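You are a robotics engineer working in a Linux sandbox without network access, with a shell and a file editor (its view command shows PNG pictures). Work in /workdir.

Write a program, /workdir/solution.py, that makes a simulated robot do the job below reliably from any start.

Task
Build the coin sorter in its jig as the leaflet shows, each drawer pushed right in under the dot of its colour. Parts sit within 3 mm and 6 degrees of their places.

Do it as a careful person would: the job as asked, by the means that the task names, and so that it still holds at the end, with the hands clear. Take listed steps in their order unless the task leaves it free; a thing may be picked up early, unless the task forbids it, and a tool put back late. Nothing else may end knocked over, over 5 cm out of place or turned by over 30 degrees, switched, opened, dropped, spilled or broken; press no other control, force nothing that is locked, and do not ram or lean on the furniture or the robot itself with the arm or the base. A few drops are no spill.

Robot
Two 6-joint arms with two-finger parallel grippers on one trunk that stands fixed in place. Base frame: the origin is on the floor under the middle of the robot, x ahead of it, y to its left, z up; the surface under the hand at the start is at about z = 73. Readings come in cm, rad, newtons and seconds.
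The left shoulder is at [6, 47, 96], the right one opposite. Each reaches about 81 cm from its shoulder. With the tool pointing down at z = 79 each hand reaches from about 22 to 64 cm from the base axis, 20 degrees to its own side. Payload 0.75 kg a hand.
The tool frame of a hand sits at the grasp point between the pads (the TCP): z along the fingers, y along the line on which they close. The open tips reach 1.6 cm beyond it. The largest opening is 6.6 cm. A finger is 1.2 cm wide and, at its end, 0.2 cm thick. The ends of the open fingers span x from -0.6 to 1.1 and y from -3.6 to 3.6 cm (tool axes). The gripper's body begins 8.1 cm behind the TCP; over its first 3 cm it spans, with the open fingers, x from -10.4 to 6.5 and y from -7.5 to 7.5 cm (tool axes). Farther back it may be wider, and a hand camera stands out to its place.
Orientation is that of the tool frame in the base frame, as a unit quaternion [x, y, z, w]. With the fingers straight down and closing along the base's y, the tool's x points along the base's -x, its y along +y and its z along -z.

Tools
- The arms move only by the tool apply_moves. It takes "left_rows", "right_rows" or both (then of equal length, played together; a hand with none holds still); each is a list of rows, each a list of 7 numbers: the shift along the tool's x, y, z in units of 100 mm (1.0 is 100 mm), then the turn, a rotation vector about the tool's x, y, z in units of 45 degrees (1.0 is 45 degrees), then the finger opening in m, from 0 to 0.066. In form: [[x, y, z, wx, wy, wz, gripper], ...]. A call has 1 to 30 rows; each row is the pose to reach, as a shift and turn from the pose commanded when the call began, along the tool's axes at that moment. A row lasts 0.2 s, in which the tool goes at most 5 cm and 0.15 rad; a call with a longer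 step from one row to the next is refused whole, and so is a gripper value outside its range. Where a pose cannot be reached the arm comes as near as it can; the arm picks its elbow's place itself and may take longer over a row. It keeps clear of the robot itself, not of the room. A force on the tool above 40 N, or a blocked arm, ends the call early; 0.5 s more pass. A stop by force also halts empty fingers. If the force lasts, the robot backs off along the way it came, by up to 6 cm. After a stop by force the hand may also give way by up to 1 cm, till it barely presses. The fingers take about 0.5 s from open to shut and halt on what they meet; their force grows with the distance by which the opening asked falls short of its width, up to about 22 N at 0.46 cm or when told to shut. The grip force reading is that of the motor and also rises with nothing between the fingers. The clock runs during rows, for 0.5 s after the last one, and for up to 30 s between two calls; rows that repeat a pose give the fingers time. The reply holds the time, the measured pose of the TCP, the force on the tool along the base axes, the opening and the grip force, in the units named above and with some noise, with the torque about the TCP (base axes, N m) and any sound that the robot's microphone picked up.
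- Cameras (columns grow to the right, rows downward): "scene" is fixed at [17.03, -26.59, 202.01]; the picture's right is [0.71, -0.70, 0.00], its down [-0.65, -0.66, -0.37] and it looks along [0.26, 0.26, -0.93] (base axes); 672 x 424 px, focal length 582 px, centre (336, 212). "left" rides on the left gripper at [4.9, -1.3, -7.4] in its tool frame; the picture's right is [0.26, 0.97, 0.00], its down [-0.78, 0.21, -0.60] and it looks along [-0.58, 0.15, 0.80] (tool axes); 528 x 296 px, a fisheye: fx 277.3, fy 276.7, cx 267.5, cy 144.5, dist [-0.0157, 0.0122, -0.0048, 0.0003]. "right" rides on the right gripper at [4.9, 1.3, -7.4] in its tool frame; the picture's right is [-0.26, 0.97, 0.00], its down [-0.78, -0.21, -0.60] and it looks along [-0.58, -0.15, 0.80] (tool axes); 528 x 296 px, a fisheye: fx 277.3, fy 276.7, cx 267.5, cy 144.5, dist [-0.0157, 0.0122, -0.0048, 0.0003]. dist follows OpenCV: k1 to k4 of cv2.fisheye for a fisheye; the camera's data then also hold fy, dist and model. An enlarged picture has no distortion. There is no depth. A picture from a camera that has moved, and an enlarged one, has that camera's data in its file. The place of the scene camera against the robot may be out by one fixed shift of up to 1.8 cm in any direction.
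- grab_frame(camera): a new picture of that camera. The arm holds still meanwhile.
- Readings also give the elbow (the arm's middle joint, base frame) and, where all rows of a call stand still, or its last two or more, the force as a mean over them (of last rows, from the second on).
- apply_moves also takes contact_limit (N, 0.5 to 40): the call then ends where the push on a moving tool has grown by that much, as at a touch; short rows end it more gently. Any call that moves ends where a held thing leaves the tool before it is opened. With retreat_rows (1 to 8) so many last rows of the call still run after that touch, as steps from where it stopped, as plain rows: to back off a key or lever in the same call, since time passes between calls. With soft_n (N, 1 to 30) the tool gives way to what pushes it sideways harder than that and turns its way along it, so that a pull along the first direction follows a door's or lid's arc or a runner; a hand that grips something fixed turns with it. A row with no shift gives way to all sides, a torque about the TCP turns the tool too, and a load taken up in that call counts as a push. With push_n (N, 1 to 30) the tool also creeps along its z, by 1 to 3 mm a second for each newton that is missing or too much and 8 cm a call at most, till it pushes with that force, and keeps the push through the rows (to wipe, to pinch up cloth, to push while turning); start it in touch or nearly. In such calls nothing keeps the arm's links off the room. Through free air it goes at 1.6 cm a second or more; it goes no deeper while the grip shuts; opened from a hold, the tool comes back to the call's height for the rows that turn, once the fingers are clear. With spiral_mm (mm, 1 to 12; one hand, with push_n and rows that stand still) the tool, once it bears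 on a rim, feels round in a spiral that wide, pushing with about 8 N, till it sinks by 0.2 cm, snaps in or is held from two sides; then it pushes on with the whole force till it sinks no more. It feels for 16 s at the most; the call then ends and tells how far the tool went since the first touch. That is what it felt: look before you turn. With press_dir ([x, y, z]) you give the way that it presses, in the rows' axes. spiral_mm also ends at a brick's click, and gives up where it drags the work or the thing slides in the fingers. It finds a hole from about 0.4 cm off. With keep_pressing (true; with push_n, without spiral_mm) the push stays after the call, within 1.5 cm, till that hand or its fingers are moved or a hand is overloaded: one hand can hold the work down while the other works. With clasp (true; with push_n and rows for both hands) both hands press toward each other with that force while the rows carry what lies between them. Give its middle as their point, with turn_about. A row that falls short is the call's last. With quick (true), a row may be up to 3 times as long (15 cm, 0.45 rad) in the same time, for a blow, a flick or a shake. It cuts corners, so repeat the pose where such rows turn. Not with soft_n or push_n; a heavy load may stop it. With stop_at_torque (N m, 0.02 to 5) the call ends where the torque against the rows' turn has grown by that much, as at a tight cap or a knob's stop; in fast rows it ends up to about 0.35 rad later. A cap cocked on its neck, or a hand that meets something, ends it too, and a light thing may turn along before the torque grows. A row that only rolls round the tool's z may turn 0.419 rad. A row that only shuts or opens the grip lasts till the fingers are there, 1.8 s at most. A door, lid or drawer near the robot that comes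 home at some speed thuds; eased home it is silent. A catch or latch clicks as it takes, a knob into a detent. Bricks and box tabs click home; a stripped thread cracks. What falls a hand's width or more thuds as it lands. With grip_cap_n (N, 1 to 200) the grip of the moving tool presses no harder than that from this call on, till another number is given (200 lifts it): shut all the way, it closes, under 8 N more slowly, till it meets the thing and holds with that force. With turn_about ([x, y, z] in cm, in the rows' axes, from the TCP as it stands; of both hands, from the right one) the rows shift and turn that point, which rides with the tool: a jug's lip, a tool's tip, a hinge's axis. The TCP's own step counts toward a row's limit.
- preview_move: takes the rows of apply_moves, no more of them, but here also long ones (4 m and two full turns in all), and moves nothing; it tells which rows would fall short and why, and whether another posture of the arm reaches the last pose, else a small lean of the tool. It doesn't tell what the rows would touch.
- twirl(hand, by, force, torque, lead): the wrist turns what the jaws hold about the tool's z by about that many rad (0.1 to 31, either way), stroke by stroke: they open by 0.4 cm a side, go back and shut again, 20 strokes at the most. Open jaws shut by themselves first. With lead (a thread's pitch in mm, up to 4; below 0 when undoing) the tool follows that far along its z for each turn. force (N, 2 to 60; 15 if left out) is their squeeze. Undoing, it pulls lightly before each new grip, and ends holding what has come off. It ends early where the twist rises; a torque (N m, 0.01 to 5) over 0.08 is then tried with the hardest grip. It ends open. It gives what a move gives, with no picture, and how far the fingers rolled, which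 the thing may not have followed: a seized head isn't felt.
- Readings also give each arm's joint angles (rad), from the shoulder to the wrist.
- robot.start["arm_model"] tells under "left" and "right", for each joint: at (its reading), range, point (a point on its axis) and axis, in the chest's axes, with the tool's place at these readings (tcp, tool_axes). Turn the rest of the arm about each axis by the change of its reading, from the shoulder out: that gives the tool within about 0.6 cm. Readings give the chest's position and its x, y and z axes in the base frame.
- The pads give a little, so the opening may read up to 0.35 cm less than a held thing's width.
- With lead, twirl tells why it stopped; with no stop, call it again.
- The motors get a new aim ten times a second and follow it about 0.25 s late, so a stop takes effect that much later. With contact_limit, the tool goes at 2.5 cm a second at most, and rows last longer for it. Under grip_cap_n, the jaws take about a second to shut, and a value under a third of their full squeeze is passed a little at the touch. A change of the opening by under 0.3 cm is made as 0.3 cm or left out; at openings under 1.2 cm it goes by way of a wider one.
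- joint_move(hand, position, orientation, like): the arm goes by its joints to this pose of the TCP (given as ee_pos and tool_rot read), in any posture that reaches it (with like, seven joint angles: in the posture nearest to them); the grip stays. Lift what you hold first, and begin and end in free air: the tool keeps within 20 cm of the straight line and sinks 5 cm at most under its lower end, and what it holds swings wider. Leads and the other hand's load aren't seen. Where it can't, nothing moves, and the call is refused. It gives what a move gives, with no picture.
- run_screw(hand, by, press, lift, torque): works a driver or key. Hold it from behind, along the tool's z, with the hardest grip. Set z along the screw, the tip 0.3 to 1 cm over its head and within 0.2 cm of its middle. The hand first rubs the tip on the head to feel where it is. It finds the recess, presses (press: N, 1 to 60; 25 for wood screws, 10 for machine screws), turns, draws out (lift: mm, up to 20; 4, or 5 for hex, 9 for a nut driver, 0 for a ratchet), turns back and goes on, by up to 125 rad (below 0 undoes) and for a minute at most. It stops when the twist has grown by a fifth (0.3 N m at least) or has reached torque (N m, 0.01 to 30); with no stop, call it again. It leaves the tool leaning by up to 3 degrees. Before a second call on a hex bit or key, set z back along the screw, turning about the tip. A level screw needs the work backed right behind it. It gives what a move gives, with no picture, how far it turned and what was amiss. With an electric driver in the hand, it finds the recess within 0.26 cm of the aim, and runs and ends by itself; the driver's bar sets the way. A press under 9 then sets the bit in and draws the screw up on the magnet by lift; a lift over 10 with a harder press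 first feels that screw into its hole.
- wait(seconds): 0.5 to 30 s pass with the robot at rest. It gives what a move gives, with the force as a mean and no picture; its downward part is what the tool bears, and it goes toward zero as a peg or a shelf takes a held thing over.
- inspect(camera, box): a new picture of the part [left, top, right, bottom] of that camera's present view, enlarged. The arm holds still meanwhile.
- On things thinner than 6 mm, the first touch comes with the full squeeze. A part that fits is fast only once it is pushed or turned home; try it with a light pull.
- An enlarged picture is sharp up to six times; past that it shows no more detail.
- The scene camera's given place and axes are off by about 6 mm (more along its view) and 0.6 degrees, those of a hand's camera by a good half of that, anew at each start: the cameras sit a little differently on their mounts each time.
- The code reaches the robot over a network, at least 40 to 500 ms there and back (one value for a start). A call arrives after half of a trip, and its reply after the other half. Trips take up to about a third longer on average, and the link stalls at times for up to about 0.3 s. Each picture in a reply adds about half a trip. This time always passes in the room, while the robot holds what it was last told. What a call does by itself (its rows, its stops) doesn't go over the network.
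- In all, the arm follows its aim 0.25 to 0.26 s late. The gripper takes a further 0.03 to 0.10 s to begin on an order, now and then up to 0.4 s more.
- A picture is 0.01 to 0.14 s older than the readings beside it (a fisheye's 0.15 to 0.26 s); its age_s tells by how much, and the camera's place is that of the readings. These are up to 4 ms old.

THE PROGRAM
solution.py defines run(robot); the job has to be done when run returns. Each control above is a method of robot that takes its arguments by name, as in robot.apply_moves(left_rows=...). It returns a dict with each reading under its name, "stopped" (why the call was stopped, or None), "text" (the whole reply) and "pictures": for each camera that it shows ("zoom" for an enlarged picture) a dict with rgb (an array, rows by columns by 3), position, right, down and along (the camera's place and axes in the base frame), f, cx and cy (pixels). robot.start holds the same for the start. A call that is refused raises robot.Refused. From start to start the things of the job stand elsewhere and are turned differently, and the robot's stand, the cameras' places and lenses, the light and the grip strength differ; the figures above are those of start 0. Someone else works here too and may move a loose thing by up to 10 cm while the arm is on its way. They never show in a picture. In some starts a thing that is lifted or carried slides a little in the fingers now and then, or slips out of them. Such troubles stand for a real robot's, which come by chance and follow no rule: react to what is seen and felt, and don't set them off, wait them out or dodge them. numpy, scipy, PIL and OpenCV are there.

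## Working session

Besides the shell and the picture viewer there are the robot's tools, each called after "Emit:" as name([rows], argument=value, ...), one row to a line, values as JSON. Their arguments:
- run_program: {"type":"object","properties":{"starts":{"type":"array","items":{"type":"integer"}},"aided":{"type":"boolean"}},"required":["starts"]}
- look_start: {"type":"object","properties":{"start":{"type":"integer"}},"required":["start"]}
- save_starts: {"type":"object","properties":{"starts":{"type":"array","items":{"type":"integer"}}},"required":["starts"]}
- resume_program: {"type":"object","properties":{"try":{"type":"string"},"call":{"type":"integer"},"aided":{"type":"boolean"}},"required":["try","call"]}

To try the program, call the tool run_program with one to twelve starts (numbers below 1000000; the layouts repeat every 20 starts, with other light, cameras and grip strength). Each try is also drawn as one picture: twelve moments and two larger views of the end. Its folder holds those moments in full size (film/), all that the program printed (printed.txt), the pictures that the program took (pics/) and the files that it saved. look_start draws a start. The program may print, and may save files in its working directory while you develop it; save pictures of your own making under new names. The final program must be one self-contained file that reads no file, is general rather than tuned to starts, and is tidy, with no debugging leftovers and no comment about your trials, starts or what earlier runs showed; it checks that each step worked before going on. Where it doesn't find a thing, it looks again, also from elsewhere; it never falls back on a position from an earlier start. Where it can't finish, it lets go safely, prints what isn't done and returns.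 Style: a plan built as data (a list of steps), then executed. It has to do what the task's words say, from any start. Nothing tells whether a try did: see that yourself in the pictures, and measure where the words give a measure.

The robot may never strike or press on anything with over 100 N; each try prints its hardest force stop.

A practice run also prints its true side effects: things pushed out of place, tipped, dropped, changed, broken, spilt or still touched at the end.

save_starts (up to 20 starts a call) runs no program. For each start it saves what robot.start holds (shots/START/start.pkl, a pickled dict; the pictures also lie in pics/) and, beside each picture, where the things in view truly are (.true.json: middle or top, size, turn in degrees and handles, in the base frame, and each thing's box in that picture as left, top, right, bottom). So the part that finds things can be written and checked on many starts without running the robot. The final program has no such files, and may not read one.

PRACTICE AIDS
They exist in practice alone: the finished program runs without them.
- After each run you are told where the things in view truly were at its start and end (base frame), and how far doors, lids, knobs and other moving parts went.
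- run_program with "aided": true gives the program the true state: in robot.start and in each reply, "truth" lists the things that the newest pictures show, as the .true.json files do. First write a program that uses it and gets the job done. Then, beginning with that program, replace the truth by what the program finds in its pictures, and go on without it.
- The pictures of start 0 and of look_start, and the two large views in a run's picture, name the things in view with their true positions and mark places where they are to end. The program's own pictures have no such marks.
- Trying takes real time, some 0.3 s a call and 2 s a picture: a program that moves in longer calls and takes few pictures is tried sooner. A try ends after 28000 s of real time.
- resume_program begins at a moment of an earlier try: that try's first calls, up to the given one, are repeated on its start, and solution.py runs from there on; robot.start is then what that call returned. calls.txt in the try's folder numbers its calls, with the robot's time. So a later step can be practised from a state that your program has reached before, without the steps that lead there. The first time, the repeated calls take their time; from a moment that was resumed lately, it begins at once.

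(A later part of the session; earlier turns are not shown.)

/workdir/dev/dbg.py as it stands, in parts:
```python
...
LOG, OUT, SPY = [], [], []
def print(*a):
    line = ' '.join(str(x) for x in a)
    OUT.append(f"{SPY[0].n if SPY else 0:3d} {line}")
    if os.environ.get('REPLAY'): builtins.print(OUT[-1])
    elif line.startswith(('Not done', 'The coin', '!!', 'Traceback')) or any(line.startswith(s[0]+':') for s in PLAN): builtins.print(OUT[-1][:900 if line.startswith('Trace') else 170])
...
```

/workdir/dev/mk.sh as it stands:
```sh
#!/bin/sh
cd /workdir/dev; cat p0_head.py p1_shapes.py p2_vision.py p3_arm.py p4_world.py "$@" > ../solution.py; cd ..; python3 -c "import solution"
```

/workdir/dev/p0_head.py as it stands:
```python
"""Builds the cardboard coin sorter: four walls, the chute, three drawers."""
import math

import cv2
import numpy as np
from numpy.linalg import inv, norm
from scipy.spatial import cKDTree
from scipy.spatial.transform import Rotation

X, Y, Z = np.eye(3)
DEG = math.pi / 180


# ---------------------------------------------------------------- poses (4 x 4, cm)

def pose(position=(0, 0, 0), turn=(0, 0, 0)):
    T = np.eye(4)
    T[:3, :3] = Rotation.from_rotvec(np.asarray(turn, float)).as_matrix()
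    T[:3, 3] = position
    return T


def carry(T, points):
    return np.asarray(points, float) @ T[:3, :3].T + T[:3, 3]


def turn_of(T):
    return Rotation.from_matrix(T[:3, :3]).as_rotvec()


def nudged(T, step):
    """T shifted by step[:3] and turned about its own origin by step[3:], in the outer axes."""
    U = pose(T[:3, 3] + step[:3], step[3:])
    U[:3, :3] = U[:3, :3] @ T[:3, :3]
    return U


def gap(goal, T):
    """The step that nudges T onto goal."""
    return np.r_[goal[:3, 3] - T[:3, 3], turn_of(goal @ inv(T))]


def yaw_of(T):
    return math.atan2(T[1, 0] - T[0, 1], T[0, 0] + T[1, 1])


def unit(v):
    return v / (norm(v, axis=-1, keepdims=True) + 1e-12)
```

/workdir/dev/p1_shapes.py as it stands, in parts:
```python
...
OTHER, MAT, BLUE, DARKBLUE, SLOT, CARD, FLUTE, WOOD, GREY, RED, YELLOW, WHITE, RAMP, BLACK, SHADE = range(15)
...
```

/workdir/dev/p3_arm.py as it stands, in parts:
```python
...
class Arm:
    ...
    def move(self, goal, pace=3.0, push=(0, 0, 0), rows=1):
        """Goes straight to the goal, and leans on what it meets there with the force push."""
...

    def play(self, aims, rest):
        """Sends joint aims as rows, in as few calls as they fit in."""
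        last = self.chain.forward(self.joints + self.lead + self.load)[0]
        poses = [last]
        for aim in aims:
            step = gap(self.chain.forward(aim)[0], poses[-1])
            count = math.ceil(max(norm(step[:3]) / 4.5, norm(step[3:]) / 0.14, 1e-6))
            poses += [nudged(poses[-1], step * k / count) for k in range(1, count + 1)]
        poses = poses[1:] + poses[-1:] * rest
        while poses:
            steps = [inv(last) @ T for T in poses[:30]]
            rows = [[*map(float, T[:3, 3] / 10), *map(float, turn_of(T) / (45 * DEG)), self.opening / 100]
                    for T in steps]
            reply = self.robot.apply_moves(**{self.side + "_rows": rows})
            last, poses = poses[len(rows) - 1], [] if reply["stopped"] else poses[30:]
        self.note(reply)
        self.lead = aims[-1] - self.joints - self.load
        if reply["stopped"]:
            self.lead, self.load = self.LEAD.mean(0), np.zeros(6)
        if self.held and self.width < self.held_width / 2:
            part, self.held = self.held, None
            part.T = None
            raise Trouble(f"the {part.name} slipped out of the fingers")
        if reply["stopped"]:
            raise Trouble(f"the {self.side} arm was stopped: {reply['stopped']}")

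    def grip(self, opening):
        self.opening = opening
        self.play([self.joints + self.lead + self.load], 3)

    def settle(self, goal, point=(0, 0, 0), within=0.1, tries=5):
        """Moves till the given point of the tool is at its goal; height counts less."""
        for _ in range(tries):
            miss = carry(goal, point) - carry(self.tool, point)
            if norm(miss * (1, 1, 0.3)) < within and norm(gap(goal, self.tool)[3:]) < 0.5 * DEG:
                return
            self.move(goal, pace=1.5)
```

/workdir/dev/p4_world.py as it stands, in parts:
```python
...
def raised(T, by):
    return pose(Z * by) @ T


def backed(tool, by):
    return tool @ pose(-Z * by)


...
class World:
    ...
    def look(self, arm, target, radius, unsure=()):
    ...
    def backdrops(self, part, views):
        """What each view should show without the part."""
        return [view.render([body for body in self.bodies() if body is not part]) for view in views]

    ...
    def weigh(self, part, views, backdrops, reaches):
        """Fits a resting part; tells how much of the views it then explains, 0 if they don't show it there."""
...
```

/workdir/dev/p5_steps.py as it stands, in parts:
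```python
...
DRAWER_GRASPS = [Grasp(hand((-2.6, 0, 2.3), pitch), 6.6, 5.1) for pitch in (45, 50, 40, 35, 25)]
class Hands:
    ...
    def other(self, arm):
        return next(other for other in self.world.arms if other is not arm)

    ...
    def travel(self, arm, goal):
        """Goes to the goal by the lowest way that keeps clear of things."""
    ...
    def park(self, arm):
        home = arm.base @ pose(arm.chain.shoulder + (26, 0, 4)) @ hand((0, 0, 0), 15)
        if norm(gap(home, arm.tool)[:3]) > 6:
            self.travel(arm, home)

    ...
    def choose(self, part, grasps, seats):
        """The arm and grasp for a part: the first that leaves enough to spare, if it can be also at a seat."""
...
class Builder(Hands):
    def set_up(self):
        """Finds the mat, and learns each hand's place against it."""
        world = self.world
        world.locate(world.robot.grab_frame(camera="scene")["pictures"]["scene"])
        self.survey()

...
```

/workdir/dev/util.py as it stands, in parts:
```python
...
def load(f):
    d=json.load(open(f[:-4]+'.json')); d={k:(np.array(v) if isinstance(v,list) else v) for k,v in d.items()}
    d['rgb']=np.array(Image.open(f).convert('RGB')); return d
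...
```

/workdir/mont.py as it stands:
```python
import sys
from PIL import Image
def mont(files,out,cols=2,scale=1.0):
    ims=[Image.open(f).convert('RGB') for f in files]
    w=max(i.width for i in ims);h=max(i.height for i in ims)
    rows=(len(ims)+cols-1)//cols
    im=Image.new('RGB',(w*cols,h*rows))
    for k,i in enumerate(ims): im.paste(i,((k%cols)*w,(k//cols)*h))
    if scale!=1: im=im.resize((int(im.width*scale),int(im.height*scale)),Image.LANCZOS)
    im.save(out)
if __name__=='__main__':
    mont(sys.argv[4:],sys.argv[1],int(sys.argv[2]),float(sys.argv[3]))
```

```bash
cd /workdir/dev; cat dbg.py replay.py; ls ../runs/015_start2; cat ../runs/015_start2/debug.txt | cut -c1-220
```

```text
# ======== DEV ========
import pickle, time, traceback, builtins, os
np.set_printoptions(suppress=True, linewidth=200, precision=2, legacy='1.25')
LOG, OUT, SPY = [], [], []
def print(*a):
    line = ' '.join(str(x) for x in a)
    OUT.append(f"{SPY[0].n if SPY else 0:3d} {line}")
    if os.environ.get('REPLAY'): builtins.print(OUT[-1])
    elif line.startswith(('Not done', 'The coin', '!!', 'Traceback')) or any(line.startswith(s[0]+':') for s in PLAN): builtins.print(OUT[-1][:900 if line.startswith('Trace') else 170])
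def P(T): return f"{T[:3,3]} {turn_of(T)/DEG}"
def G(g): return f"{g[:3]} {g[3:]/DEG}"
def overlay(view, bodies, reach=3):
    im = np.clip(view.rgb*np.float32(view.gains)*1.25, 0, 255).astype(np.uint8); maps = view.render(bodies)
    ms = [view.edges(bodies, k, maps).search(reach) for k, b in enumerate(bodies)]
    for m in ms:
        ok = ((m.fit*(abs(m.offset) < 1.5)).max(1, initial=0) > .15)
        for (u, v), o in zip(m.uv, ok): cv2.circle(im, (int((u-.5)*8), int((v-.5)*8)), 7, (0, 255, 0) if o else (255, 0, 255), -1, cv2.LINE_AA, 3)
    return im
COUNT = [0]
def show(w, view, tag, extra=()):
    COUNT[0] += 1
    im = overlay(view, w.bodies()+list(extra))
    cv2.putText(im, f"{COUNT[0]} {tag}", (4, 16), 0, .55, (255, 255, 0), 1)
    cv2.imwrite(f"v{COUNT[0]:03d}.jpg", im[..., ::-1], [cv2.IMWRITE_JPEG_QUALITY, 90])
    OUT[-1] += f" [v{COUNT[0]}]"
class Spy:
    def __init__(s, robot): s.r = robot; s.start = robot.start; s.Refused = robot.Refused; s.n = 0; SPY.append(s)
    def __getattr__(s, name):
        def call(**kw):
            o = getattr(s.r, name)(**kw); s.n += 1
            LOG.append((name, kw, dict(o, pictures=o.get('pictures') if name in ('inspect', 'grab_frame') else {})))
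            if o.get('stopped') or any(k in o['text'] for k in ('reach', 'sound', 'click', 'thud', 'short')):
                print('!!', name, o.get('stopped'), '|', ' / '.join(l for l in o['text'].split('\n') if not l.startswith(('left_', 'right_', 'chest', 'time')))[:400])
            return o
        return call
_run = run
def run(robot):
    spy = Spy(robot)
    try: (experiment if 'experiment' in globals() else _run)(spy)
    except Exception: print(traceback.format_exc()[:11]+traceback.format_exc()[-800:])
    if not os.environ.get('REPLAY'):
        open('debug.txt', 'w').write('\n'.join(OUT)+'\n')
        pickle.dump((robot.start, LOG), open('log.pkl', 'wb'))
"""python3 replay.py RUN: runs solution.py against the logged replies (in /tmp/replay)"""
import sys, os, pickle, glob
sys.path.insert(0,'/workdir')
os.environ['REPLAY']='1'
import solution
class Replay:
    replay=1
    class Refused(Exception): pass
    def __init__(s, run): s.start, s.log = pickle.load(open(glob.glob(f'/workdir/runs/{run}*/log.pkl')[0],'rb')); s.k=0
    def __getattr__(s, name):
        def call(**kw):
            if s.k>=len(s.log) or s.log[s.k][0]!=name: print('REPLAY ENDS at',s.k); raise SystemExit
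            s.k+=1; return s.log[s.k-1][2]
        return call
if __name__=='__main__':
    os.makedirs('/tmp/replay',exist_ok=True); os.chdir('/tmp/replay')
    solution.run(Replay(sys.argv[1]))
calls.txt
debug.txt
film
film.png
log.pkl
pics
printed.txt
solution.py
v001.jpg
v002.jpg
v003.jpg
v004.jpg
v005.jpg
v006.jpg
v007.jpg
v008.jpg
v009.jpg
v010.jpg
v011.jpg
v012.jpg
v013.jpg
v014.jpg
v015.jpg
v016.jpg
v017.jpg
v018.jpg
v019.jpg
v020.jpg
v021.jpg
v022.jpg
v023.jpg
v024.jpg
v025.jpg
v026.jpg
v027.jpg
v028.jpg
v029.jpg
v030.jpg
v031.jpg
v032.jpg
v033.jpg
v034.jpg
v035.jpg
v036.jpg
v037.jpg
v038.jpg
v039.jpg
v040.jpg
v041.jpg
v042.jpg
v043.jpg
v044.jpg
v045.jpg
v046.jpg
v047.jpg
v048.jpg
v049.jpg
v050.jpg
v051.jpg
  0 STEP find the kit
  4 overview left 591 points, 76% 406 points, 99% [0.98 1.01 1.13] 206.5
  6 overview left 480 points, 78% 260 points, 95% [0.98 1.01 1.12] 208.9
  7 calibrate left 77 points, 50% [-0.25 -0.35 -0.1 ] [v1]
 10 overview right 574 points, 75% 258 points, 100% [0.88 0.92 0.98] 204.7
 12 overview right 498 points, 82% 174 points, 95% [0.93 0.96 1.04] 210.4
 13 calibrate right 141 points, 89% [-0.34 -0.46 -0.3 ] [v2]
 13     chute 512 points, 74% 15281 0.82 [11.03 18.53  0.01] [ 0.1  -0.12  0.05]
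 13     chute 516 points, 74% 15283 0.82 [11.04 18.53  0.01] [ 0.09 -0.14  0.02]
 13     chute 108 points, 16% 8113 0.43 [11.09 20.15 -0.  ] [  0.08  -0.01 179.62]
 13     chute 106 points, 16% 8066 0.44 [11.2  20.24 -0.  ] [  0.1    0.15 178.62]
 13     chute 258 points, 38% 9801 0.49 [11.04 18.51  0.  ] [   0.09    0.23 -179.91]
 13     red drawer 442 points, 65% 17790 0.84 [ -7.51 -17.46   0.  ] [  -0.11    0.23 -179.96]
 13     red drawer 518 points, 75% 19536 0.88 [ -7.51 -17.46   0.  ] [ 0.11 -0.01  0.19]
 13     red drawer 524 points, 75% 19574 0.88 [ -7.51 -17.46   0.01] [0.16 0.04 0.11]
 13     yellow drawer 304 points, 70% 5879 0.81 [  5.37 -22.01   0.01] [  0.32   0.13 179.6 ]
 13     yellow drawer 318 points, 73% 6367 0.87 [  5.46 -21.99   0.02] [-0.03 -0.05  0.27]
 13     yellow drawer 303 points, 69% 6358 0.87 [  5.46 -22.     0.02] [-0.09 -0.06  0.35]
 13     yellow drawer 210 points, 44% 5382 0.74 [  5.23 -21.99   0.01] [   0.19    0.09 -175.54]
 13     yellow drawer 315 points, 73% 6366 0.87 [  5.46 -22.     0.02] [-0.01 -0.06  0.26]
 13     white drawer 304 points, 51% 16094 0.92 [ -7.49 -26.55   0.02] [ -0.4   -0.05 179.96]
 13     white drawer 356 points, 61% 17358 0.96 [ -7.49 -26.54   0.03] [-0.01 -0.29 -0.02]
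 13     white drawer 41 points, 8% 7911 0.49 [ -7.25 -28.23  -0.  ] [  -0.01   -0.01 -118.25]
 13     white drawer 96 points, 19% 6813 0.49 [ -6.08 -28.     0.02] [  0.04   0.01 -90.4 ]
 13     white drawer 359 points, 61% 17363 0.96 [ -7.49 -26.54   0.03] [-0.03 -0.32 -0.  ]
 13     wall 116 points, 67% 6443 0.82 [-1.98 16.    0.01] [   0.03   -0.21 -179.92]
 13     wall 118 points, 68% 6439 0.82 [-1.98 16.    0.01] [-0.09  0.02  0.13]
 13     wall 93 points, 62% 4441 0.94 [-1.99 24.46 -0.  ] [ 0.03  0.01 -0.19]
 13     wall 98 points, 65% 5314 0.91 [-2.03 28.6  -0.  ] [  -0.13    0.34 -179.92]
 13     wall 117 points, 67% 6443 0.82 [-1.98 16.    0.01] [-0.12 -0.02  0.06]
 13     wall 94 points, 63% 4456 0.94 [-1.99 24.46 -0.  ] [  0.04  -0.07 179.79]
 13     wall 93 points, 62% 4441 0.94 [-1.99 24.46 -0.  ] [ 0.03  0.01 -0.19]
 13     wall 98 points, 65% 5314 0.91 [-2.03 28.6  -0.  ] [  -0.13    0.34 -179.92]
 13     wall 95 points, 60% 5361 0.91 [-2.03 28.62 -0.01] [ 0.13  0.07 -0.01]
 13     wall 96 points, 64% 4440 0.94 [-1.99 24.46 -0.  ] [ 0.04  0.01 -0.18]
 13     wall 88 points, 65% 3234 0.91 [-1.98 20.23  0.01] [   0.09    0.1  -179.93]
 13     wall 94 points, 76% 4083 0.86 [-1.98 24.46 -0.  ] [  0.06  -0.08 179.76]
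 13     wall 87 points, 63% 3258 0.91 [-1.98 20.23  0.01] [ 0.08 -0.05  0.07]
 13     wall 95 points, 77% 4075 0.86 [-1.99 24.47 -0.  ] [ 0.07  0.03 -0.22]
 13     wall 87 points, 63% 3258 0.91 [-1.98 20.23  0.01] [ 0.08 -0.05  0.07]
 13     wall 90 points, 70% 3213 0.9 [-1.98 20.23  0.01] [   0.15    0.1  -179.93]
 13     wall 92 points, 69% 3208 0.9 [-1.98 20.23  0.01] [ 0.07 -0.11  0.07]
 13     wall 78 points, 57% 2920 0.79 [-2.1  20.07  0.  ] [-0.04  0.01  2.43]
 13     wall 77 points, 57% 2888 0.79 [-2.04 20.07  0.  ] [   0.06   -0.1  -177.39]
 13     wall 92 points, 69% 3208 0.9 [-1.98 20.23  0.01] [ 0.07 -0.11  0.07]
 13 SURVEY [('chute', '[11.04 18.53  0.01] [ 0.09 -0.14  0.02]'), ('red drawer', '[ -7.51 -17.46   0.01] [0.16 0.04 0.11]'), ('yellow drawer', '[  5.46 -22.     0.02] [-0.01 -0.06  0.26]'), ('white drawer', '[ -7.49 -26.
 13 STEP stand wall 1 in its slot
 16     wall 30 points, 88% 788 0.59 [-2.11 15.99  0.  ] [ 0.01 -0.01  0.35]
 16 take wall left 0 641 points, 81% 260 points, 89% [-0.03  0.08  0.06] [-0.24  0.02  0.05] [v7]
 21 grip 0.42 [-0.11  0.1   0.09] [ 0.11 -0.35 -0.3 ]
 25 held [(615 points, 78%, 121 points, 95%)] [-0.2  -0.25  0.  ] [-0.07 -0.27  0.22] 43 points, 83% slid [ 0.11 -0.22  0.06] [-1.26  0.86  0.24] at [-11.6   -0.49   7.34] [ -0.08   0.87 -90.77] [v8]
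 29 taker 748 points, 93% 194 points, 86% [ 0.    0.08 -0.04] [-0.2   0.14 -0.13] 81 points, 83% [-0.16 -0.07 -0.3 ] [-0.55 -0.46 -0.61] [v9]
 33 grip 0.39 [-0.26 -0.08 -0.03] [ 0.22 -0.06 -0.29]
 40 held [(774 points, 86%, 172 points, 96%)] [ 0.05 -0.11 -0.17] [ 0.18  0.06 -0.09] 74 points, 83% slid [ 0.14 -0.13 -0.17] [-0.47 -0.17  0.05] at [-0.57 -9.32  4.06] [-0.23 -0.29 -0.82] [v10]
 42 held [(699 points, 84%, 147 points, 97%)] [ 0.06 -0.01 -0.11] [ 0.09  0.1  -0.1 ] 79 points, 86% slid [ 0.02 -0.06 -0.02] [-0.1   0.08 -0.  ] at [-0.94 -8.46  2.19] [15.44  0.38  0.1 ] [v11]
 43       hover [-0.06  0.32  1.52] [15.92  0.34 -0.02] [ 4.8  6.2 -6.3]
 44       touch [-0.06  0.21  1.06] [16.24 -0.17 -0.21] [ 2.1 -0.7  6.4]
 45       swept [ 0.02 -0.05  0.93] [16.69 -0.47 -0.21] [2.4 6.7 8.3]
 46       upright [ 0.01 -0.17  0.84] [ 8.14  0.01 -0.43] [ 0.1 -3.   6.5]
 47       down [ 0.07 -0.14  0.52] [ 0.52  0.05 -0.14] [ 0.6 -2.7  5.3]
 48       down [ 0.09 -0.13  0.14] [ 0.12 -0.06 -0.1 ] [ 1.2 -2.2  4.4]
 49       down [ 0.08 -0.1   0.  ] [ 0.18 -0.22 -0.18] [-0.1 -2.7  5.5]
 50 held [(552 points, 87%, 136 points, 93%)] [ 0.06 -0.03 -0.07] [ 0.07  0.18 -0.24] 67 points, 84% slid [-0.02  0.12  0.03] [ 0.88 -0.25  0.12] at [-0.93 -8.74  0.74] [ 1.05 -0.36 -0.26] [v12]
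 50 RESULT wall right 0 [ 0.07 -0.04  0.04] [ 1.05 -0.36 -0.26]
 54 CONFIRM wall [727 points, 84%] 83 points, 85% [ 0.33 -0.04 -0.05] [ 0.09 -0.06 -0.44] [v13]
 54 STEP stand wall 2 in its slot
 57     wall 28 points, 80% 965 0.58 [-1.85 20.21  0.01] [   0.13    0.11 -179.68]
 57 take wall left 1 610 points, 78% 251 points, 86% [ 0.01  0.15 -0.03] [-0.09  0.25  0.12] [v14]
 64 grip 0.42 [-0.    0.02  0.06] [ 0.2  -0.12  0.05]
 67 held [(618 points, 87%, 14 points, 52%)] [0.02 0.17 0.03] [-0.18  0.18 -0.1 ] 53 points, 71% slid [ 0.02 -0.1  -0.03] [-0.58  1.02 -0.23] at [-1.08 -2.52  3.72] [-0.27  1.33 -0.06] [v15]
 69 held [(438 points, 85%, 2 points, 22%)] [0.02 0.08 0.  ] [-0.14  0.12 -0.06] 61 points, 81% slid [ 0.   -0.03  0.02] [-0.22 -0.46 -0.19] at [-0.99 -3.34  2.48] [-15.9   -0.01   0.17] [v16]
 74       hover [ 0.07 -0.5   1.84] [-16.14  -0.26  -0.09] [ 2.8 -5.7  0.9]
 75       touch [ 0.   -0.12  1.05] [-15.97  -0.12   0.18] [ 1.3 -2.2  8.9]
 76       swept [0.03 0.18 0.9 ] [-16.43  -0.03   0.35] [  6.1 -13.    0.8]
 77       upright [0.1  0.22 0.76] [-8.44 -0.    0.14] [-3.3  8.1  9. ]
 78       down [ 0.12  0.23 -0.  ] [-0.06  0.03 -0.28] [-2.3  8.8  6.2]
 79 held [(369 points, 79%, 0 points, 0%)] [-0.04  0.04  0.02] [-0.12  0.13  0.04] 40 points, 62% slid [ 0.02 -0.18  0.01] [-1.52 -0.51 -0.26] at [-0.94 -2.88  0.72] [-1.6  -0.45 -0.43] [v17]
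 79 RESULT wall left 0 [0.06 0.02 0.02] [-1.6  -0.45 -0.43]
 83 CONFIRM wall [685 points, 93%] 91 points, 94% [-0.01 -0.    0.01] [-0.    0.23  0.23] [v18]
 83 STEP stand wall 3 in its slot
 85     wall 38 points, 95% 1515 0.59 [-1.76 24.43 -0.  ] [0.1  0.05 0.1 ]
 85 take wall left 0 612 points, 85% 237 points, 86% [0.03 0.06 0.04] [0.02 0.22 0.02] [v19]
 91 grip 0.42 [ 0.08  0.01 -0.11] [-0.01  0.39  0.2 ]
 94 held [(677 points, 85%, 41 points, 61%)] [ 0.04 -0.03  0.01] [-0.01  0.15 -0.02] 42 points, 62% slid [-0.09 -0.03 -0.03] [-0.41  1.04 -0.09] at [-1.14  3.05  3.62] [ 0.27  1.62 -0.09] [v20]
 96 held [(462 points, 86%, 30 points, 64%)] [ 0.01 -0.08 -0.02] [0.12 0.12 0.04] 58 points, 77% slid [-0.05 -0.03  0.05] [-0.09 -0.21 -0.14] at [-1.27  2.3   2.65] [-15.77   0.15  -0.12] [v21]
 98       hover [-0.08 -0.29  1.53] [-16.07  -0.02   0.01] [-3.1  6.   3.7]
 99       touch [-0.12 -0.25  1.1 ] [-15.85  -0.03   0.14] [-4.6  5.  11.1]
100       swept [0.09 0.15 0.93] [-16.35  -0.45   0.42] [ 0.2 -4.5 10.8]
101       upright [0.09 0.22 0.76] [-8.46  0.11  0.33] [-1.2  4.5  8.2]
102       down [0.16 0.19 0.11] [-0.21 -0.02  0.15] [1.1 4.7 8. ]
103       down [ 0.19  0.12 -0.06] [ 0.1  -0.02  0.05] [-1.4  6.5 11.6]
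104 held [(383 points, 75%, 7 points, 33%)] [-0.04  0.   -0.  ] [-0.07  0.11 -0.02] 32 points, 53% slid [-0.01 -0.17  0.1 ] [-1.57 -0.16 -0.62] at [-0.89  2.91  0.76] [-1.68 -0.17 -0.63] [v22]
104 RESULT wall left 0 [0.11 0.01 0.06] [-1.68 -0.17 -0.63]
108 CONFIRM wall [736 points, 87%] 76 points, 82% [0.01 0.02 0.  ] [0.11 0.23 0.45] [v23]
108 STEP stand wall 4 in its slot
110     wall 53 points, 95% 2457 0.94 [-1.88 28.64 -0.01] [  -0.12    0.32 -179.97]
110 take wall left 1 481 points, 77% 186 points, 82% [0.03 0.07 0.06] [ 0.08  0.08 -0.1 ] [v24]
113 grip 0.42 [-0.13 -0.05  0.12] [ 0.03 -0.18  0.13]
116 held [(644 points, 82%, 101 points, 73%)] [ 0.02 -0.    0.03] [ 0.08  0.23 -0.01] 41 points, 67% slid [ 0.06 -0.14  0.01] [-0.42  1.17  0.08] at [-1.17  8.83  3.78] [0.04 1.51 0.07] [v25]
118 held [(524 points, 87%, 91 points, 73%)] [ 0.03 -0.05  0.01] [0.14 0.27 0.13] 49 points, 73% slid [-0.02  0.02  0.  ] [-0.08 -0.1  -0.28] at [-0.85  8.25  2.86] [-15.94  -0.07   0.04] [v26]
120       hover [ 0.02 -0.31  1.52] [-15.84  -0.08  -0.02] [-2.8  2.9  1.7]
121       touch [-0.02 -0.21  1.11] [-16.03   0.06   0.16] [-1.2  0.5 10.5]
122       swept [0.07 0.16 0.98] [-16.7   -0.18   0.73] [ 1.3 -4.6 10.6]
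123       upright [0.03 0.25 0.86] [-8.83  0.34  0.19] [-1.5  2.2  9. ]
124       down [0.04 0.25 0.34] [-0.6  -0.01  0.08] [2.5 1.6 6.5]
125       down [0.06 0.15 0.02] [-0.34  0.15  0.09] [-1.3  5.  10.9]
126 held [(430 points, 86%, 51 points, 56%)] [-0.01  0.   -0.  ] [0.09 0.25 0.01] 37 points, 65% slid [ 0.02 -0.21  0.09] [-1.95  0.13 -0.39] at [-0.96  8.69  0.79] [-2.34  0.28 -0.41] [v27]
126 RESULT wall left 0 [ 0.04 -0.01  0.09] [-2.34  0.28 -0.41]
130 CONFIRM wall [693 points, 83%] 60 points, 78% [-0.02  0.02  0.05] [0.14 0.05 0.09] [v28]
130 STEP set the chute into the notches
133     chute 135 points, 68% 20916 0.97 [11.02 18.53  0.01] [ 0.27 -0.26  0.02]
133 take chute left 2 357 points, 75% 188 points, 87% [-0.2  -0.18 -0.1 ] [ 0.36 -0.59  0.3 ] [v29]
137 grip 3.85 [-0.11  0.17  0.15] [-0.18 -0.01 -0.03]
139 held [(325 points, 80%, 150 points, 88%)] [-0.18 -0.15 -0.1 ] [ 0.24 -0.55  0.38] 116 points, 56% slid [ 0.1  -0.2   0.57] [-4.33 -1.14  0.75] at [11.   18.29  2.94] [-4.31 -1.07  0.91] [v30]
143 held [(346 points, 76%, 142 points, 96%), (759 points, 91%, 63 points, 55%)] [-0.01 -0.26 -0.08] [ 0.25 -0.12  0.2 ] 247 points, 83% slid [-0.09  0.12 -0.36] [3.96 0.5  0.39] at [-1.08  0.05  9.92] [4.78 0.01 0.38] [
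146       down [0.04 0.14 1.81] [0.39 0.24 0.27] [-2.2 -0.3  1.5]
147       down [-0.    0.13  1.28] [0.12 0.58 0.09] [-4.6  2.3  4.3]
148       down [0.   0.05 0.44] [0.3  0.52 0.17] [1.4 0.3 2. ]
149       down [-0.01 -0.06  0.1 ] [0.03 0.58 0.14] [ 3.1 -0.6  5.1]
150       down [-0.03 -0.12  0.11] [-0.23  0.28  0.11] [10.6 -4.7  0.7]
152 held [(306 points, 81%, 123 points, 88%), (574 points, 85%, 105 points, 67%)] [-0.07 -0.15 -0.06] [-0.06 -0.19  0.12] 272 points, 83% slid [-0.15 -0.01 -0.06] [-0.07  0.63 -0.88] at [-1.26 -0.09  6.09] [-0.6   0.82 -
152 RESULT chute 0 [-0.26 -0.09  0.09] [-0.6   0.82 -0.88]
157 CONFIRM chute [508 points, 86%, 669 points, 80%] 259 points, 89% [-0.08  0.01  0.05] [-0.07  0.37 -0.16] [v35] [v36]
157 STEP push in the red drawer
160     red drawer 192 points, 76% 7226 0.87 [ -7.5  -17.49  -0.  ] [0.05 0.18 0.27]
160 take red drawer right 0 525 points, 67% 206 points, 96% [ 0.02 -0.   -0.05] [-0.05 -0.03 -0.03] [v37]
163 grip 4.5 [-0.05  0.11  0.15] [-0.11  0.29  0.01]
166 held [(350 points, 68%, 205 points, 82%)] [-0.03 -0.02 -0.09] [0.04 0.07 0.02] 169 points, 73% slid [ 0.76  0.05 -0.16] [ 0.71 -2.42  0.01] at [-11.71  -6.18   3.2 ] [0.56 0.03 8.36] [v38]
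169       hover [-5.36  0.3   0.47] [-0.24  3.04  8.11] [ 3.1  6.5 -2.5]
170       touch [-3.98  0.21  0.49] [0.01 2.96 7.96] [-4.7 -5.2  2.6]
171       swept [-3.91 -0.45 -0.02] [-0.86  3.43  8.25] [ 1.9  6.7 -3.2]
172       turned [-3.07 -0.04  0.23] [0.36 3.12 2.25] [-3.4 -6.8  2.9]
173       lowered [-2.76  0.05 -0.03] [0.2  3.09 0.43] [-3.1 -7.   3. ]
174       under [-1.31 -0.05  0.07] [ 0.14  3.2  -0.23] [-5.5 -6.1  2.8]
175       in [0.18 0.12 0.11] [ 0.16  3.01 -0.12] [-4.9 -7.4  2.5]
176 held [(406 points, 85%, 244 points, 93%)] [-0.03  0.01 -0.04] [ 0.1  -0.07  0.04] 146 points, 74% slid [-0.03  0.03 -0.03] [-0.08  0.15  0.68] at [-4.85 -5.62  2.14] [0.17 3.02 0.6 ] [v39]
176 RESULT drawer 0 0.14604426710400809
181 front 438 points, 78% 139 points, 79% [-3.85  0.14 -0.19] [-0.61 -1.14 -1.83] [v40]
185       push [-3.63 -0.07  0.95] [-6.2 -6.5  3.5]
186       push [-3.61 -0.04  0.94] [-4.1 -4.   3.1]
188 front 431 points, 87% 125 points, 87% [ 0.67  0.22 -0.05] [ 0.24 -0.27  0.01] [v41]
188 STEP push in the yellow drawer
190     yellow drawer 221 points, 83% 8531 0.94 [  5.49 -22.01   0.03] [-0.02  0.11  0.25]
190 take yellow drawer right 2 317 points, 82% 315 points, 96% [0.   0.05 0.08] [0.11 0.08 0.05] [v42]
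194 grip 4.29 [-0.05  0.06 -0.07] [ 0.2  -0.02  0.27]
197 held [(322 points, 82%, 223 points, 86%)] [-0.02  0.07 -0.02] [ 0.1  -0.2   0.17] 137 points, 64% slid [ 0.56 -0.19 -0.15] [ 0.55 -2.13  0.18] at [-11.72  -0.92   3.46] [ 0.11 -0.01  8.37] [v43]
199       hover [-5.26  0.29  0.69] [-0.48  3.27  7.95] [-1.2 -2.4 -2.8]
200       touch [-3.82  0.13  0.51] [-0.21  2.83  7.81] [-4.8 -7.9  2.5]
201       swept [-3.66 -0.32  0.03] [-0.27  3.12  8.3 ] [ 1.1  3.5 -2.1]
202       turned [-2.92  0.09  0.25] [0.33 2.64 2.07] [ -5.1 -10.3   2. ]
203       lowered [-2.53  0.27  0.03] [0.28 2.72 0.43] [-6.6 -9.9  2. ]
204       under [-1.24 -0.1   0.09] [ 0.06  3.06 -0.16] [ -5.5 -10.    1.8]
205       in [ 0.17 -0.17  0.05] [-0.09  3.08 -0.25] [-6.3 -9.9  1.5]
206 held [(382 points, 85%, 275 points, 93%)] [-0.04 -0.   -0.08] [0.06 0.1  0.03] 141 points, 65% slid [ 0.54  0.17 -0.18] [-0.05 -2.12  0.8 ] at [-4.35 -0.08  1.75] [-0.17  1.28  0.41] [v44]
206 RESULT drawer 0 0.6515687648350528
211 front 455 points, 89% 108 points, 65% [-3.17 -0.05 -0.29] [ 0.38 -2.32  0.22] [v45]
215       push [-3.63 -0.14  0.81] [-7.7 -8.1  3.6]
216       push [-3.62 -0.08  0.79] [-6.8 -8.5  2.6]
218 front 520 points, 95% 111 points, 78% [ 0.8   0.11 -0.06] [ 0.3  -0.29  2.59] [v46]
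218 STEP push in the white drawer
220     white drawer 171 points, 65% 7645 0.92 [ -7.48 -26.48   0.05] [-0.05 -0.27  0.5 ]
220 take white drawer right 1 200 points, 76% 197 points, 92% [ 0.01 -0.02  0.04] [-0.11  0.02 -0.09] [v47]
224 grip 4.16 [-0.17  0.09  0.02] [-0.08 -0.22  0.02]
227 held [(372 points, 87%, 200 points, 76%)] [-0.01 -0.02 -0.03] [-0.01  0.04  0.05] 122 points, 56% slid [ 0.51 -0.36 -0.16] [-0.23 -1.26 -2.86] at [-12.05   4.85   3.08] [-0.87  1.65  5.24] [v48]
231       hover [-5.31  0.3   0.64] [-0.3   3.17  7.94] [-1.1 -2.4 -2.3]
232       touch [-3.79  0.08  0.6 ] [-0.24  2.94  7.72] [-4.5 -8.7  1.8]
233       swept [-3.42 -0.53  0.22] [-0.96  2.91  7.66] [ 3.8  9.1 -3. ]
234       turned [-2.86 -0.05  0.42] [-0.23  2.75  2.13] [-2.6 -6.3  2.4]
235       lowered [-2.57  0.09  0.06] [-0.14  2.96  0.22] [ -5.  -11.6   2.2]
236       under [-1.2  -0.08  0.22] [ 0.16  3.15 -0.04] [ -6.  -11.9   2.9]
237       in [ 0.22 -0.16  0.13] [ 0.01  3.18 -0.15] [ -7.1 -13.    2. ]
238 held [(475 points, 79%, 237 points, 91%)] [ 0.01  0.01 -0.02] [0.07 0.   0.09] 102 points, 52% slid [ 0.21 -0.34 -0.05] [-1.69 -0.02 -4.6 ] at [-4.55  5.36  2.09] [-1.72  3.13 -4.65] [v49]
238 RESULT drawer 0 0.43527937788585014
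245 front 590 points, 76% 52 points, 33% [-2.13  0.11 -0.35] [ 2.56 -2.5  -3.77] [v50]
252       push [-3.28 -0.    0.71] [-6.6  8.8  2.8]
253       push [-3.31 -0.03  0.69] [ 4.3 -6.  -4.6]
255 front 602 points, 82% 54 points, 51% [ 1.58 -0.1  -0.33] [ 1.07  0.87 -6.2 ] [v51]
255 STEP clear the hands
256 The coin sorter is built.
```

```bash
cd /workdir/runs/015_start2; cat printed.txt | cut -c1-300; python3 ../../mont.py /tmp/m.png 3 0.8 v038.jpg v041.jpg v043.jpg v046.jpg v048.jpg v051.jpg; cut -c1-200 ../015_start15/debug.txt | tail -40
```

```text
256 The coin sorter is built.
198 POOR LOOK 483 points, 59% 209 points, 93%
198     red drawer 194 points, 75% 7202 0.87 [ -7.48 -17.55  -0.  ] [-0.22  0.23  0.22]
198 take red drawer right 0 483 points, 59% 209 points, 93% [0. 0. 0.] [0. 0. 0.] [v45]
205 grip 3.98 [ 0.06  0.14 -0.06] [ 0.06 -0.15 -0.34]
207 push in the red drawer: the fingers missed the red drawer
213 overview left 891 points, 81% 366 points, 100% [0.96 0.89 0.88] 204.8
215 overview left 659 points, 71% 308 points, 100% [1.   0.93 0.92] 206.9
218 overview right 752 points, 83% 292 points, 100% [0.95 0.92 0.95] 208.7
220 overview right 550 points, 86% 174 points, 98% [1.   0.98 1.  ] 209.2
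220     red drawer 265 points, 41% 11454 0.56 [ -7.52 -17.37  -0.02] [-0.37 -0.04 -0.06]
220     yellow drawer 276 points, 81% 4578 0.86 [  5.41 -22.01   0.03] [-0.16  0.07  0.47]
220     white drawer 370 points, 59% 17098 0.96 [ -7.49 -26.52   0.03] [-0.02 -0.63 -0.05]
220 SURVEY [('red drawer', '[ -7.52 -17.37  -0.02] [-0.37 -0.04 -0.06]'), ('yellow drawer', '[  5.41 -22.01   0.03] [-0.16  0.07  0.47]'), ('white drawer', '[ -7.49 -26.52   0.03] [-0.02 -0.63 -0.05]'
222 POOR LOOK 472 points, 58% 214 points, 93%
222 POOR LOOK 468 points, 58% 218 points, 93%
222     red drawer 85 points, 32% 4007 0.47 [ -7.59 -17.26  -0.05] [-0.14  0.29  2.99]
222 take red drawer right 0 468 points, 58% 218 points, 93% [0. 0. 0.] [0. 0. 0.] [v50]
222 push in the red drawer: the red drawer is no longer where it was
228 overview left 889 points, 81% 347 points, 99% [1.02 0.94 0.93] 204.7
230 overview left 647 points, 71% 309 points, 100% [1.01 0.92 0.92] 207.6
233 overview right 778 points, 85% 302 points, 100% [1.04 1.01 1.05] 208.7
235 overview right 546 points, 84% 185 points, 98% [0.95 0.93 0.95] 209.5
235     yellow drawer 266 points, 76% 4519 0.86 [  5.38 -21.99   0.05] [-0.25  0.11  0.31]
235     white drawer 372 points, 60% 16634 0.96 [ -7.49 -26.52   0.04] [-0.03 -0.73 -0.05]
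235 SURVEY [('red drawer', None), ('yellow drawer', '[  5.38 -21.99   0.05] [-0.25  0.11  0.31]'), ('white drawer', '[ -7.49 -26.52   0.04] [-0.03 -0.73 -0.05]')] [v51] [v52] [v53] [v54]
235 Traceback (^^^
  File "solution.py", line 1314, in fit_drawer
    arm = world.holder(drawer) or self.take(drawer, DRAWER_GRASPS, [bay @ pose(-X * 4)])
                                  ~~~~~~~~~^^^^^^^^^^^^^^^^^^^^^^^^^^^^^^^^^^^^^^^^^^^^^
  File "solution.py", line 1091, in take
    arm, grasp = self.choose(part, grasps, seats)
                 ~~~~~~~~~~~^^^^^^^^^^^^^^^^^^^^^
  File "solution.py", line 1083, in choose
    worths = [round(worth(*option), 1) for option in options]
                    ~~~~~^^^^^^^^^
  File "solution.py", line 1074, in worth
    tools = [backed(part.T @ grasp.tool, back) for back in (0, 3, 6)]
                    ~~~~~~~^~~~~~~~~~~~
ValueError: matmul: Input operand 0 does not have enough dimensions (has 0, gufunc core with signature (n?,k),(k,m?)->(n?,m?) requires 1)
```

View /workdir/runs/015_start2/film.png

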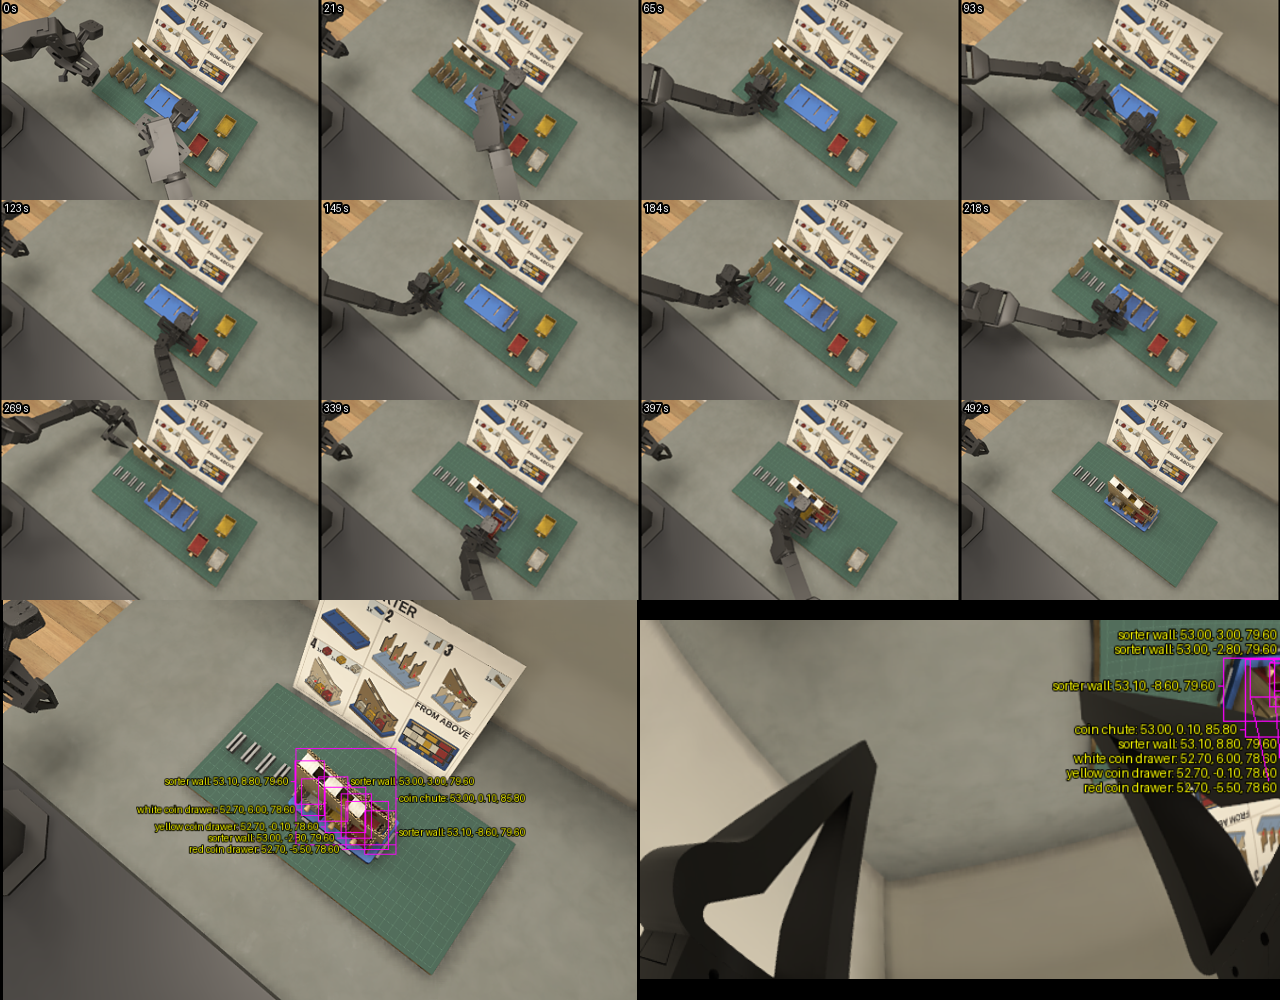

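View /tmp/m.png

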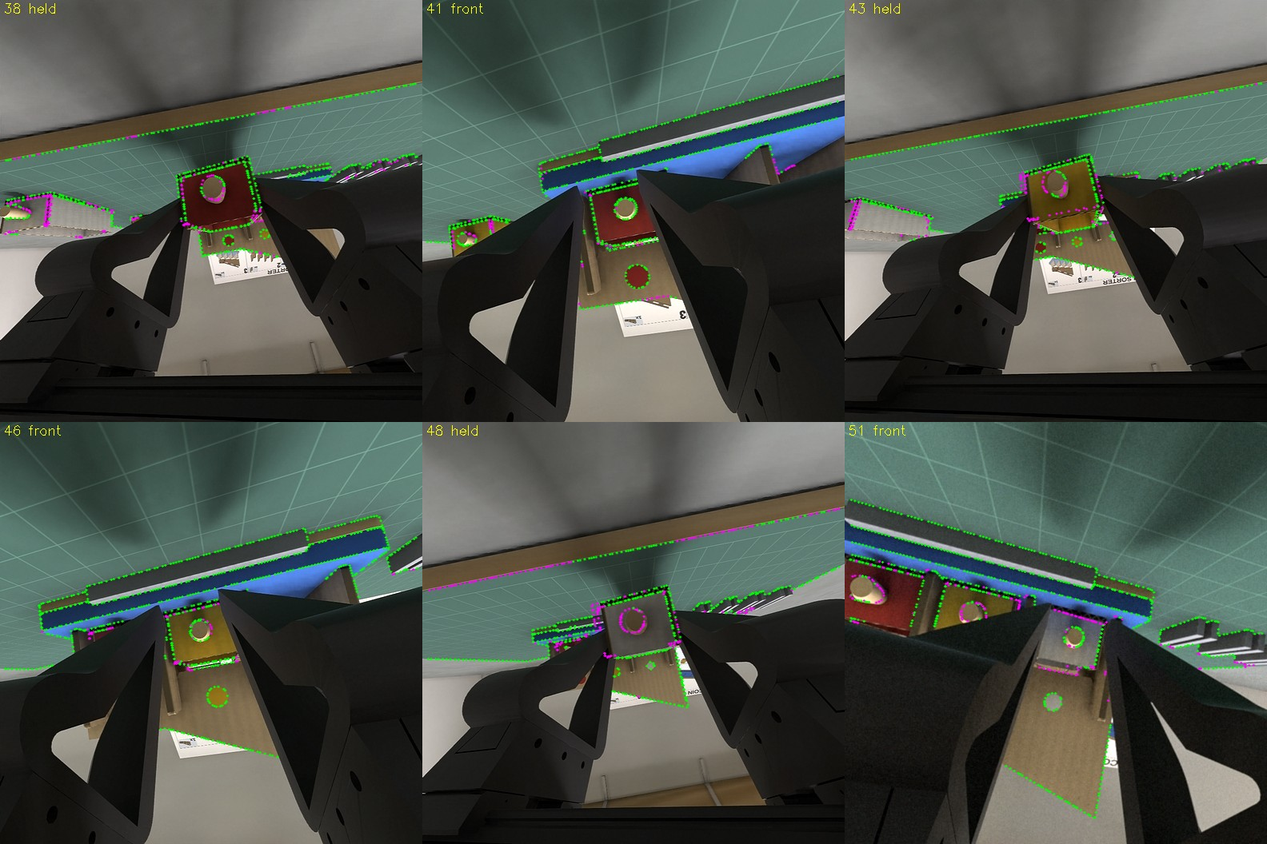

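```bash
cd /workdir; cat > /tmp/g.py <<'E'
import pickle,sys,glob
for run in sys.argv[1:]:
    start,log=pickle.load(open(glob.glob(f'/workdir/runs/{run}*/log.pkl')[0],'rb'))
    last={}
    for k,(n,kw,o) in enumerate(log,1):
        for s in ('left','right'):
            w,f=o.get(s+'_width'),o.get(s+'_gripper_force')
            if w is None: continue
            if f>1.5 and (s not in last or abs(last[s][0]-w)>.02 or abs(last[s][1]-f)>1.5):
                print(run,k,s,w,f)
            last[s]=(w,f)
E
python3 /tmp/g.py 015_start2 015_start15; ls runs/013_start0 | head -30; python3 /tmp/g.py 013_start0; cat shots/0/pics/*scene.true.json | head -60
```

```text
015_start2 21 left 0.42 33.1
015_start2 33 right 0.39 32.9
015_start2 64 left 0.42 32.8
015_start2 91 left 0.42 33.1
015_start2 113 left 0.42 33.2
015_start2 122 left 0.44 33.0
015_start2 123 left 0.42 32.6
015_start2 137 left 3.85 33.1
015_start2 163 right 4.5 27.0
015_start2 194 right 4.29 27.4
015_start2 224 right 4.16 26.8
015_start2 235 right 4.0 28.3
015_start15 19 left 0.37 32.9
015_start15 31 right 0.41 32.7
015_start15 58 left 0.39 32.8
015_start15 59 left 0.37 33.0
015_start15 71 right 0.41 32.8
015_start15 98 left 0.37 33.6
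015_start15 109 right 0.41 33.0
015_start15 150 left 0.37 33.2
015_start15 158 left 0.39 33.0
015_start15 161 left 0.37 33.0
015_start15 175 left 3.88 32.9
015_start15 205 right 3.98 28.2
calls.txt
film
film.png
log.pkl
pics
printed.txt
solution.py
v001.jpg
v001.pkl
v002.jpg
v002.pkl
v003.jpg
v003.pkl
v004.jpg
v004.pkl
v005.jpg
v005.pkl
v006.jpg
v006.pkl
v007.jpg
v007.pkl
v008.jpg
v008.pkl
v009.jpg
v009.pkl
v010.jpg
v010.pkl
v011.jpg
v011.pkl
v012.jpg
{"time_s": 0.0, "things": [{"name": "sorter wall", "centre": [52.0, 16.0, 78.9], "size": [0.5, 8.6, 7.9], "yaw": -90.0, "tilt": 0, "foot_top_z": [75.0, 82.9], "box": [305, 165, 335, 202]}, {"name": "sorter wall", "centre": [52.0, 20.2, 78.9], "size": [0.5, 8.6, 7.9], "yaw": -90.0, "tilt": 0, "foot_top_z": [75.0, 82.9], "box": [293, 153, 323, 190]}, {"name": "sorter wall", "centre": [52.0, 24.4, 78.9], "size": [0.5, 8.6, 7.9], "yaw": -90.0, "tilt": 0, "foot_top_z": [75.0, 82.9], "box": [280, 141, 311, 178]}, {"name": "sorter wall", "centre": [52.0, 28.6, 78.9], "size": [0.5, 8.6, 7.9], "yaw": -90.0, "tilt": 0, "foot_top_z": [75.0, 82.9], "box": [268, 130, 299, 167]}, {"name": "coin chute", "centre": [65.0, 18.5, 79.8], "size": [20.6, 4.0, 9.6], "yaw": -90.0, "tilt": 0, "foot_top_z": [75.0, 84.6], "box": [316, 98, 390, 183]}, {"name": "white coin drawer", "centre": [45.9, -26.5, 76.8], "size": [5.1, 9.3, 3.6], "yaw": -90.0, "tilt": 0, "foot_top_z": [75.0, 78.6], "box": [418, 314, 462, 359]}, {"name": "yellow coin drawer", "centre": [58.9, -22.0, 76.8], "size": [5.1, 9.3, 3.6], "yaw": -90.0, "tilt": 0, "foot_top_z": [75.0, 78.6], "box": [443, 258, 486, 302]}, {"name": "red coin drawer", "centre": [45.9, -17.5, 76.8], "size": [5.1, 9.3, 3.6], "yaw": -90.0, "tilt": 0, "foot_top_z": [75.0, 78.6], "box": [387, 284, 430, 328]}, {"name":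 "sorter plinth", "centre": [53.0, 0.0, 76.5], "size": [21.0, 11.0, 3.0], "yaw": -90.0, "tilt": 0, "foot_top_z": [75.0, 78.0], "box": [324, 187, 422, 281]}, {"name": "sorter board", "centre": [54.0, 0.0, 74.7], "size": [64.0, 32.0, 3.4], "yaw": -90.0, "tilt": 0, "foot_top_z": [73.0, 76.4], "box": [233, 115, 528, 385]}]}Traceback (most recent call last):
  File "/tmp/g.py", line 3, in <module>
    start,log=pickle.load(open(glob.glob(f'/workdir/runs/{run}*/log.pkl')[0],'rb'))
    ^^^^^^^^^
ValueError: too many values to unpack (expected 2)
```

```bash
cd /workdir/dev; python3 - <<'E'
s=open('p3_arm.py').read()
s=s.replace('''    def play(self, aims, rest):''','''    def play(self, aims, rest, **options):''')
s=s.replace('''self.robot.apply_moves(**{self.side + "_rows": rows})''','''self.robot.apply_moves(**{self.side + "_rows": rows}, **options)''')
s=s.replace('''    def grip(self, opening):
        self.opening = opening
        self.play([self.joints + self.lead + self.load], 3)''','''    def grip(self, opening, force=200):
        self.opening = opening
        self.play([self.joints + self.lead + self.load], 5, grip_cap_n=force)''')
open('p3_arm.py','w').write(s)
E
cat > e5.py <<'E'

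def experiment(robot):
    b = Builder(robot); w = b.world
    b.set_up()
    for colour, caps in ((RED, (3, 5, 7)), (WHITE, (7, 9, 11)), (YELLOW, (10, 13, 16))):
        part = w.drawers[colour]
        arm, grasp = b.choose(part, DRAWER_GRASPS, [part.T])
        b.park(b.other(arm))
        arm.opening = grasp.opening
        b.travel(arm, raised(backed(part.T @ grasp.tool, 6), 1))
        view = w.look(arm, carry(part.T @ grasp.tool, (0, 0, 0)) * (1, 1, 0.3), 16, unsure=[part])
        w.weigh(part, [view], w.backdrops(part, [view]), (14, 7, 4))
        goal = part.T @ grasp.tool
        arm.settle(backed(goal, 5), within=0.15)
        arm.move(goal, pace=1.2)
        arm.settle(goal, within=0.15)
        for cap in caps:
            arm.grip(0, cap)
            builtins.print(part.name, cap, arm.width, LOG[-1][2][arm.side + '_gripper_force'], LOG[-1][2]['time'])
            arm.grip(0, cap)
            builtins.print(part.name, cap, arm.width, LOG[-1][2][arm.side + '_gripper_force'], LOG[-1][2]['time'])
        arm.grip(6.6)
        arm.grip(0, 3)
        builtins.print(part.name, 'again 3', arm.width, LOG[-1][2][arm.side + '_gripper_force'], LOG[-1][2]['time'])
        arm.grip(6.6)
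        arm.move(backed(arm.tool, 6), pace=1.5)
E
./mk.sh p5_steps.py dbg.py e5.py
```

```text
(no output)
```

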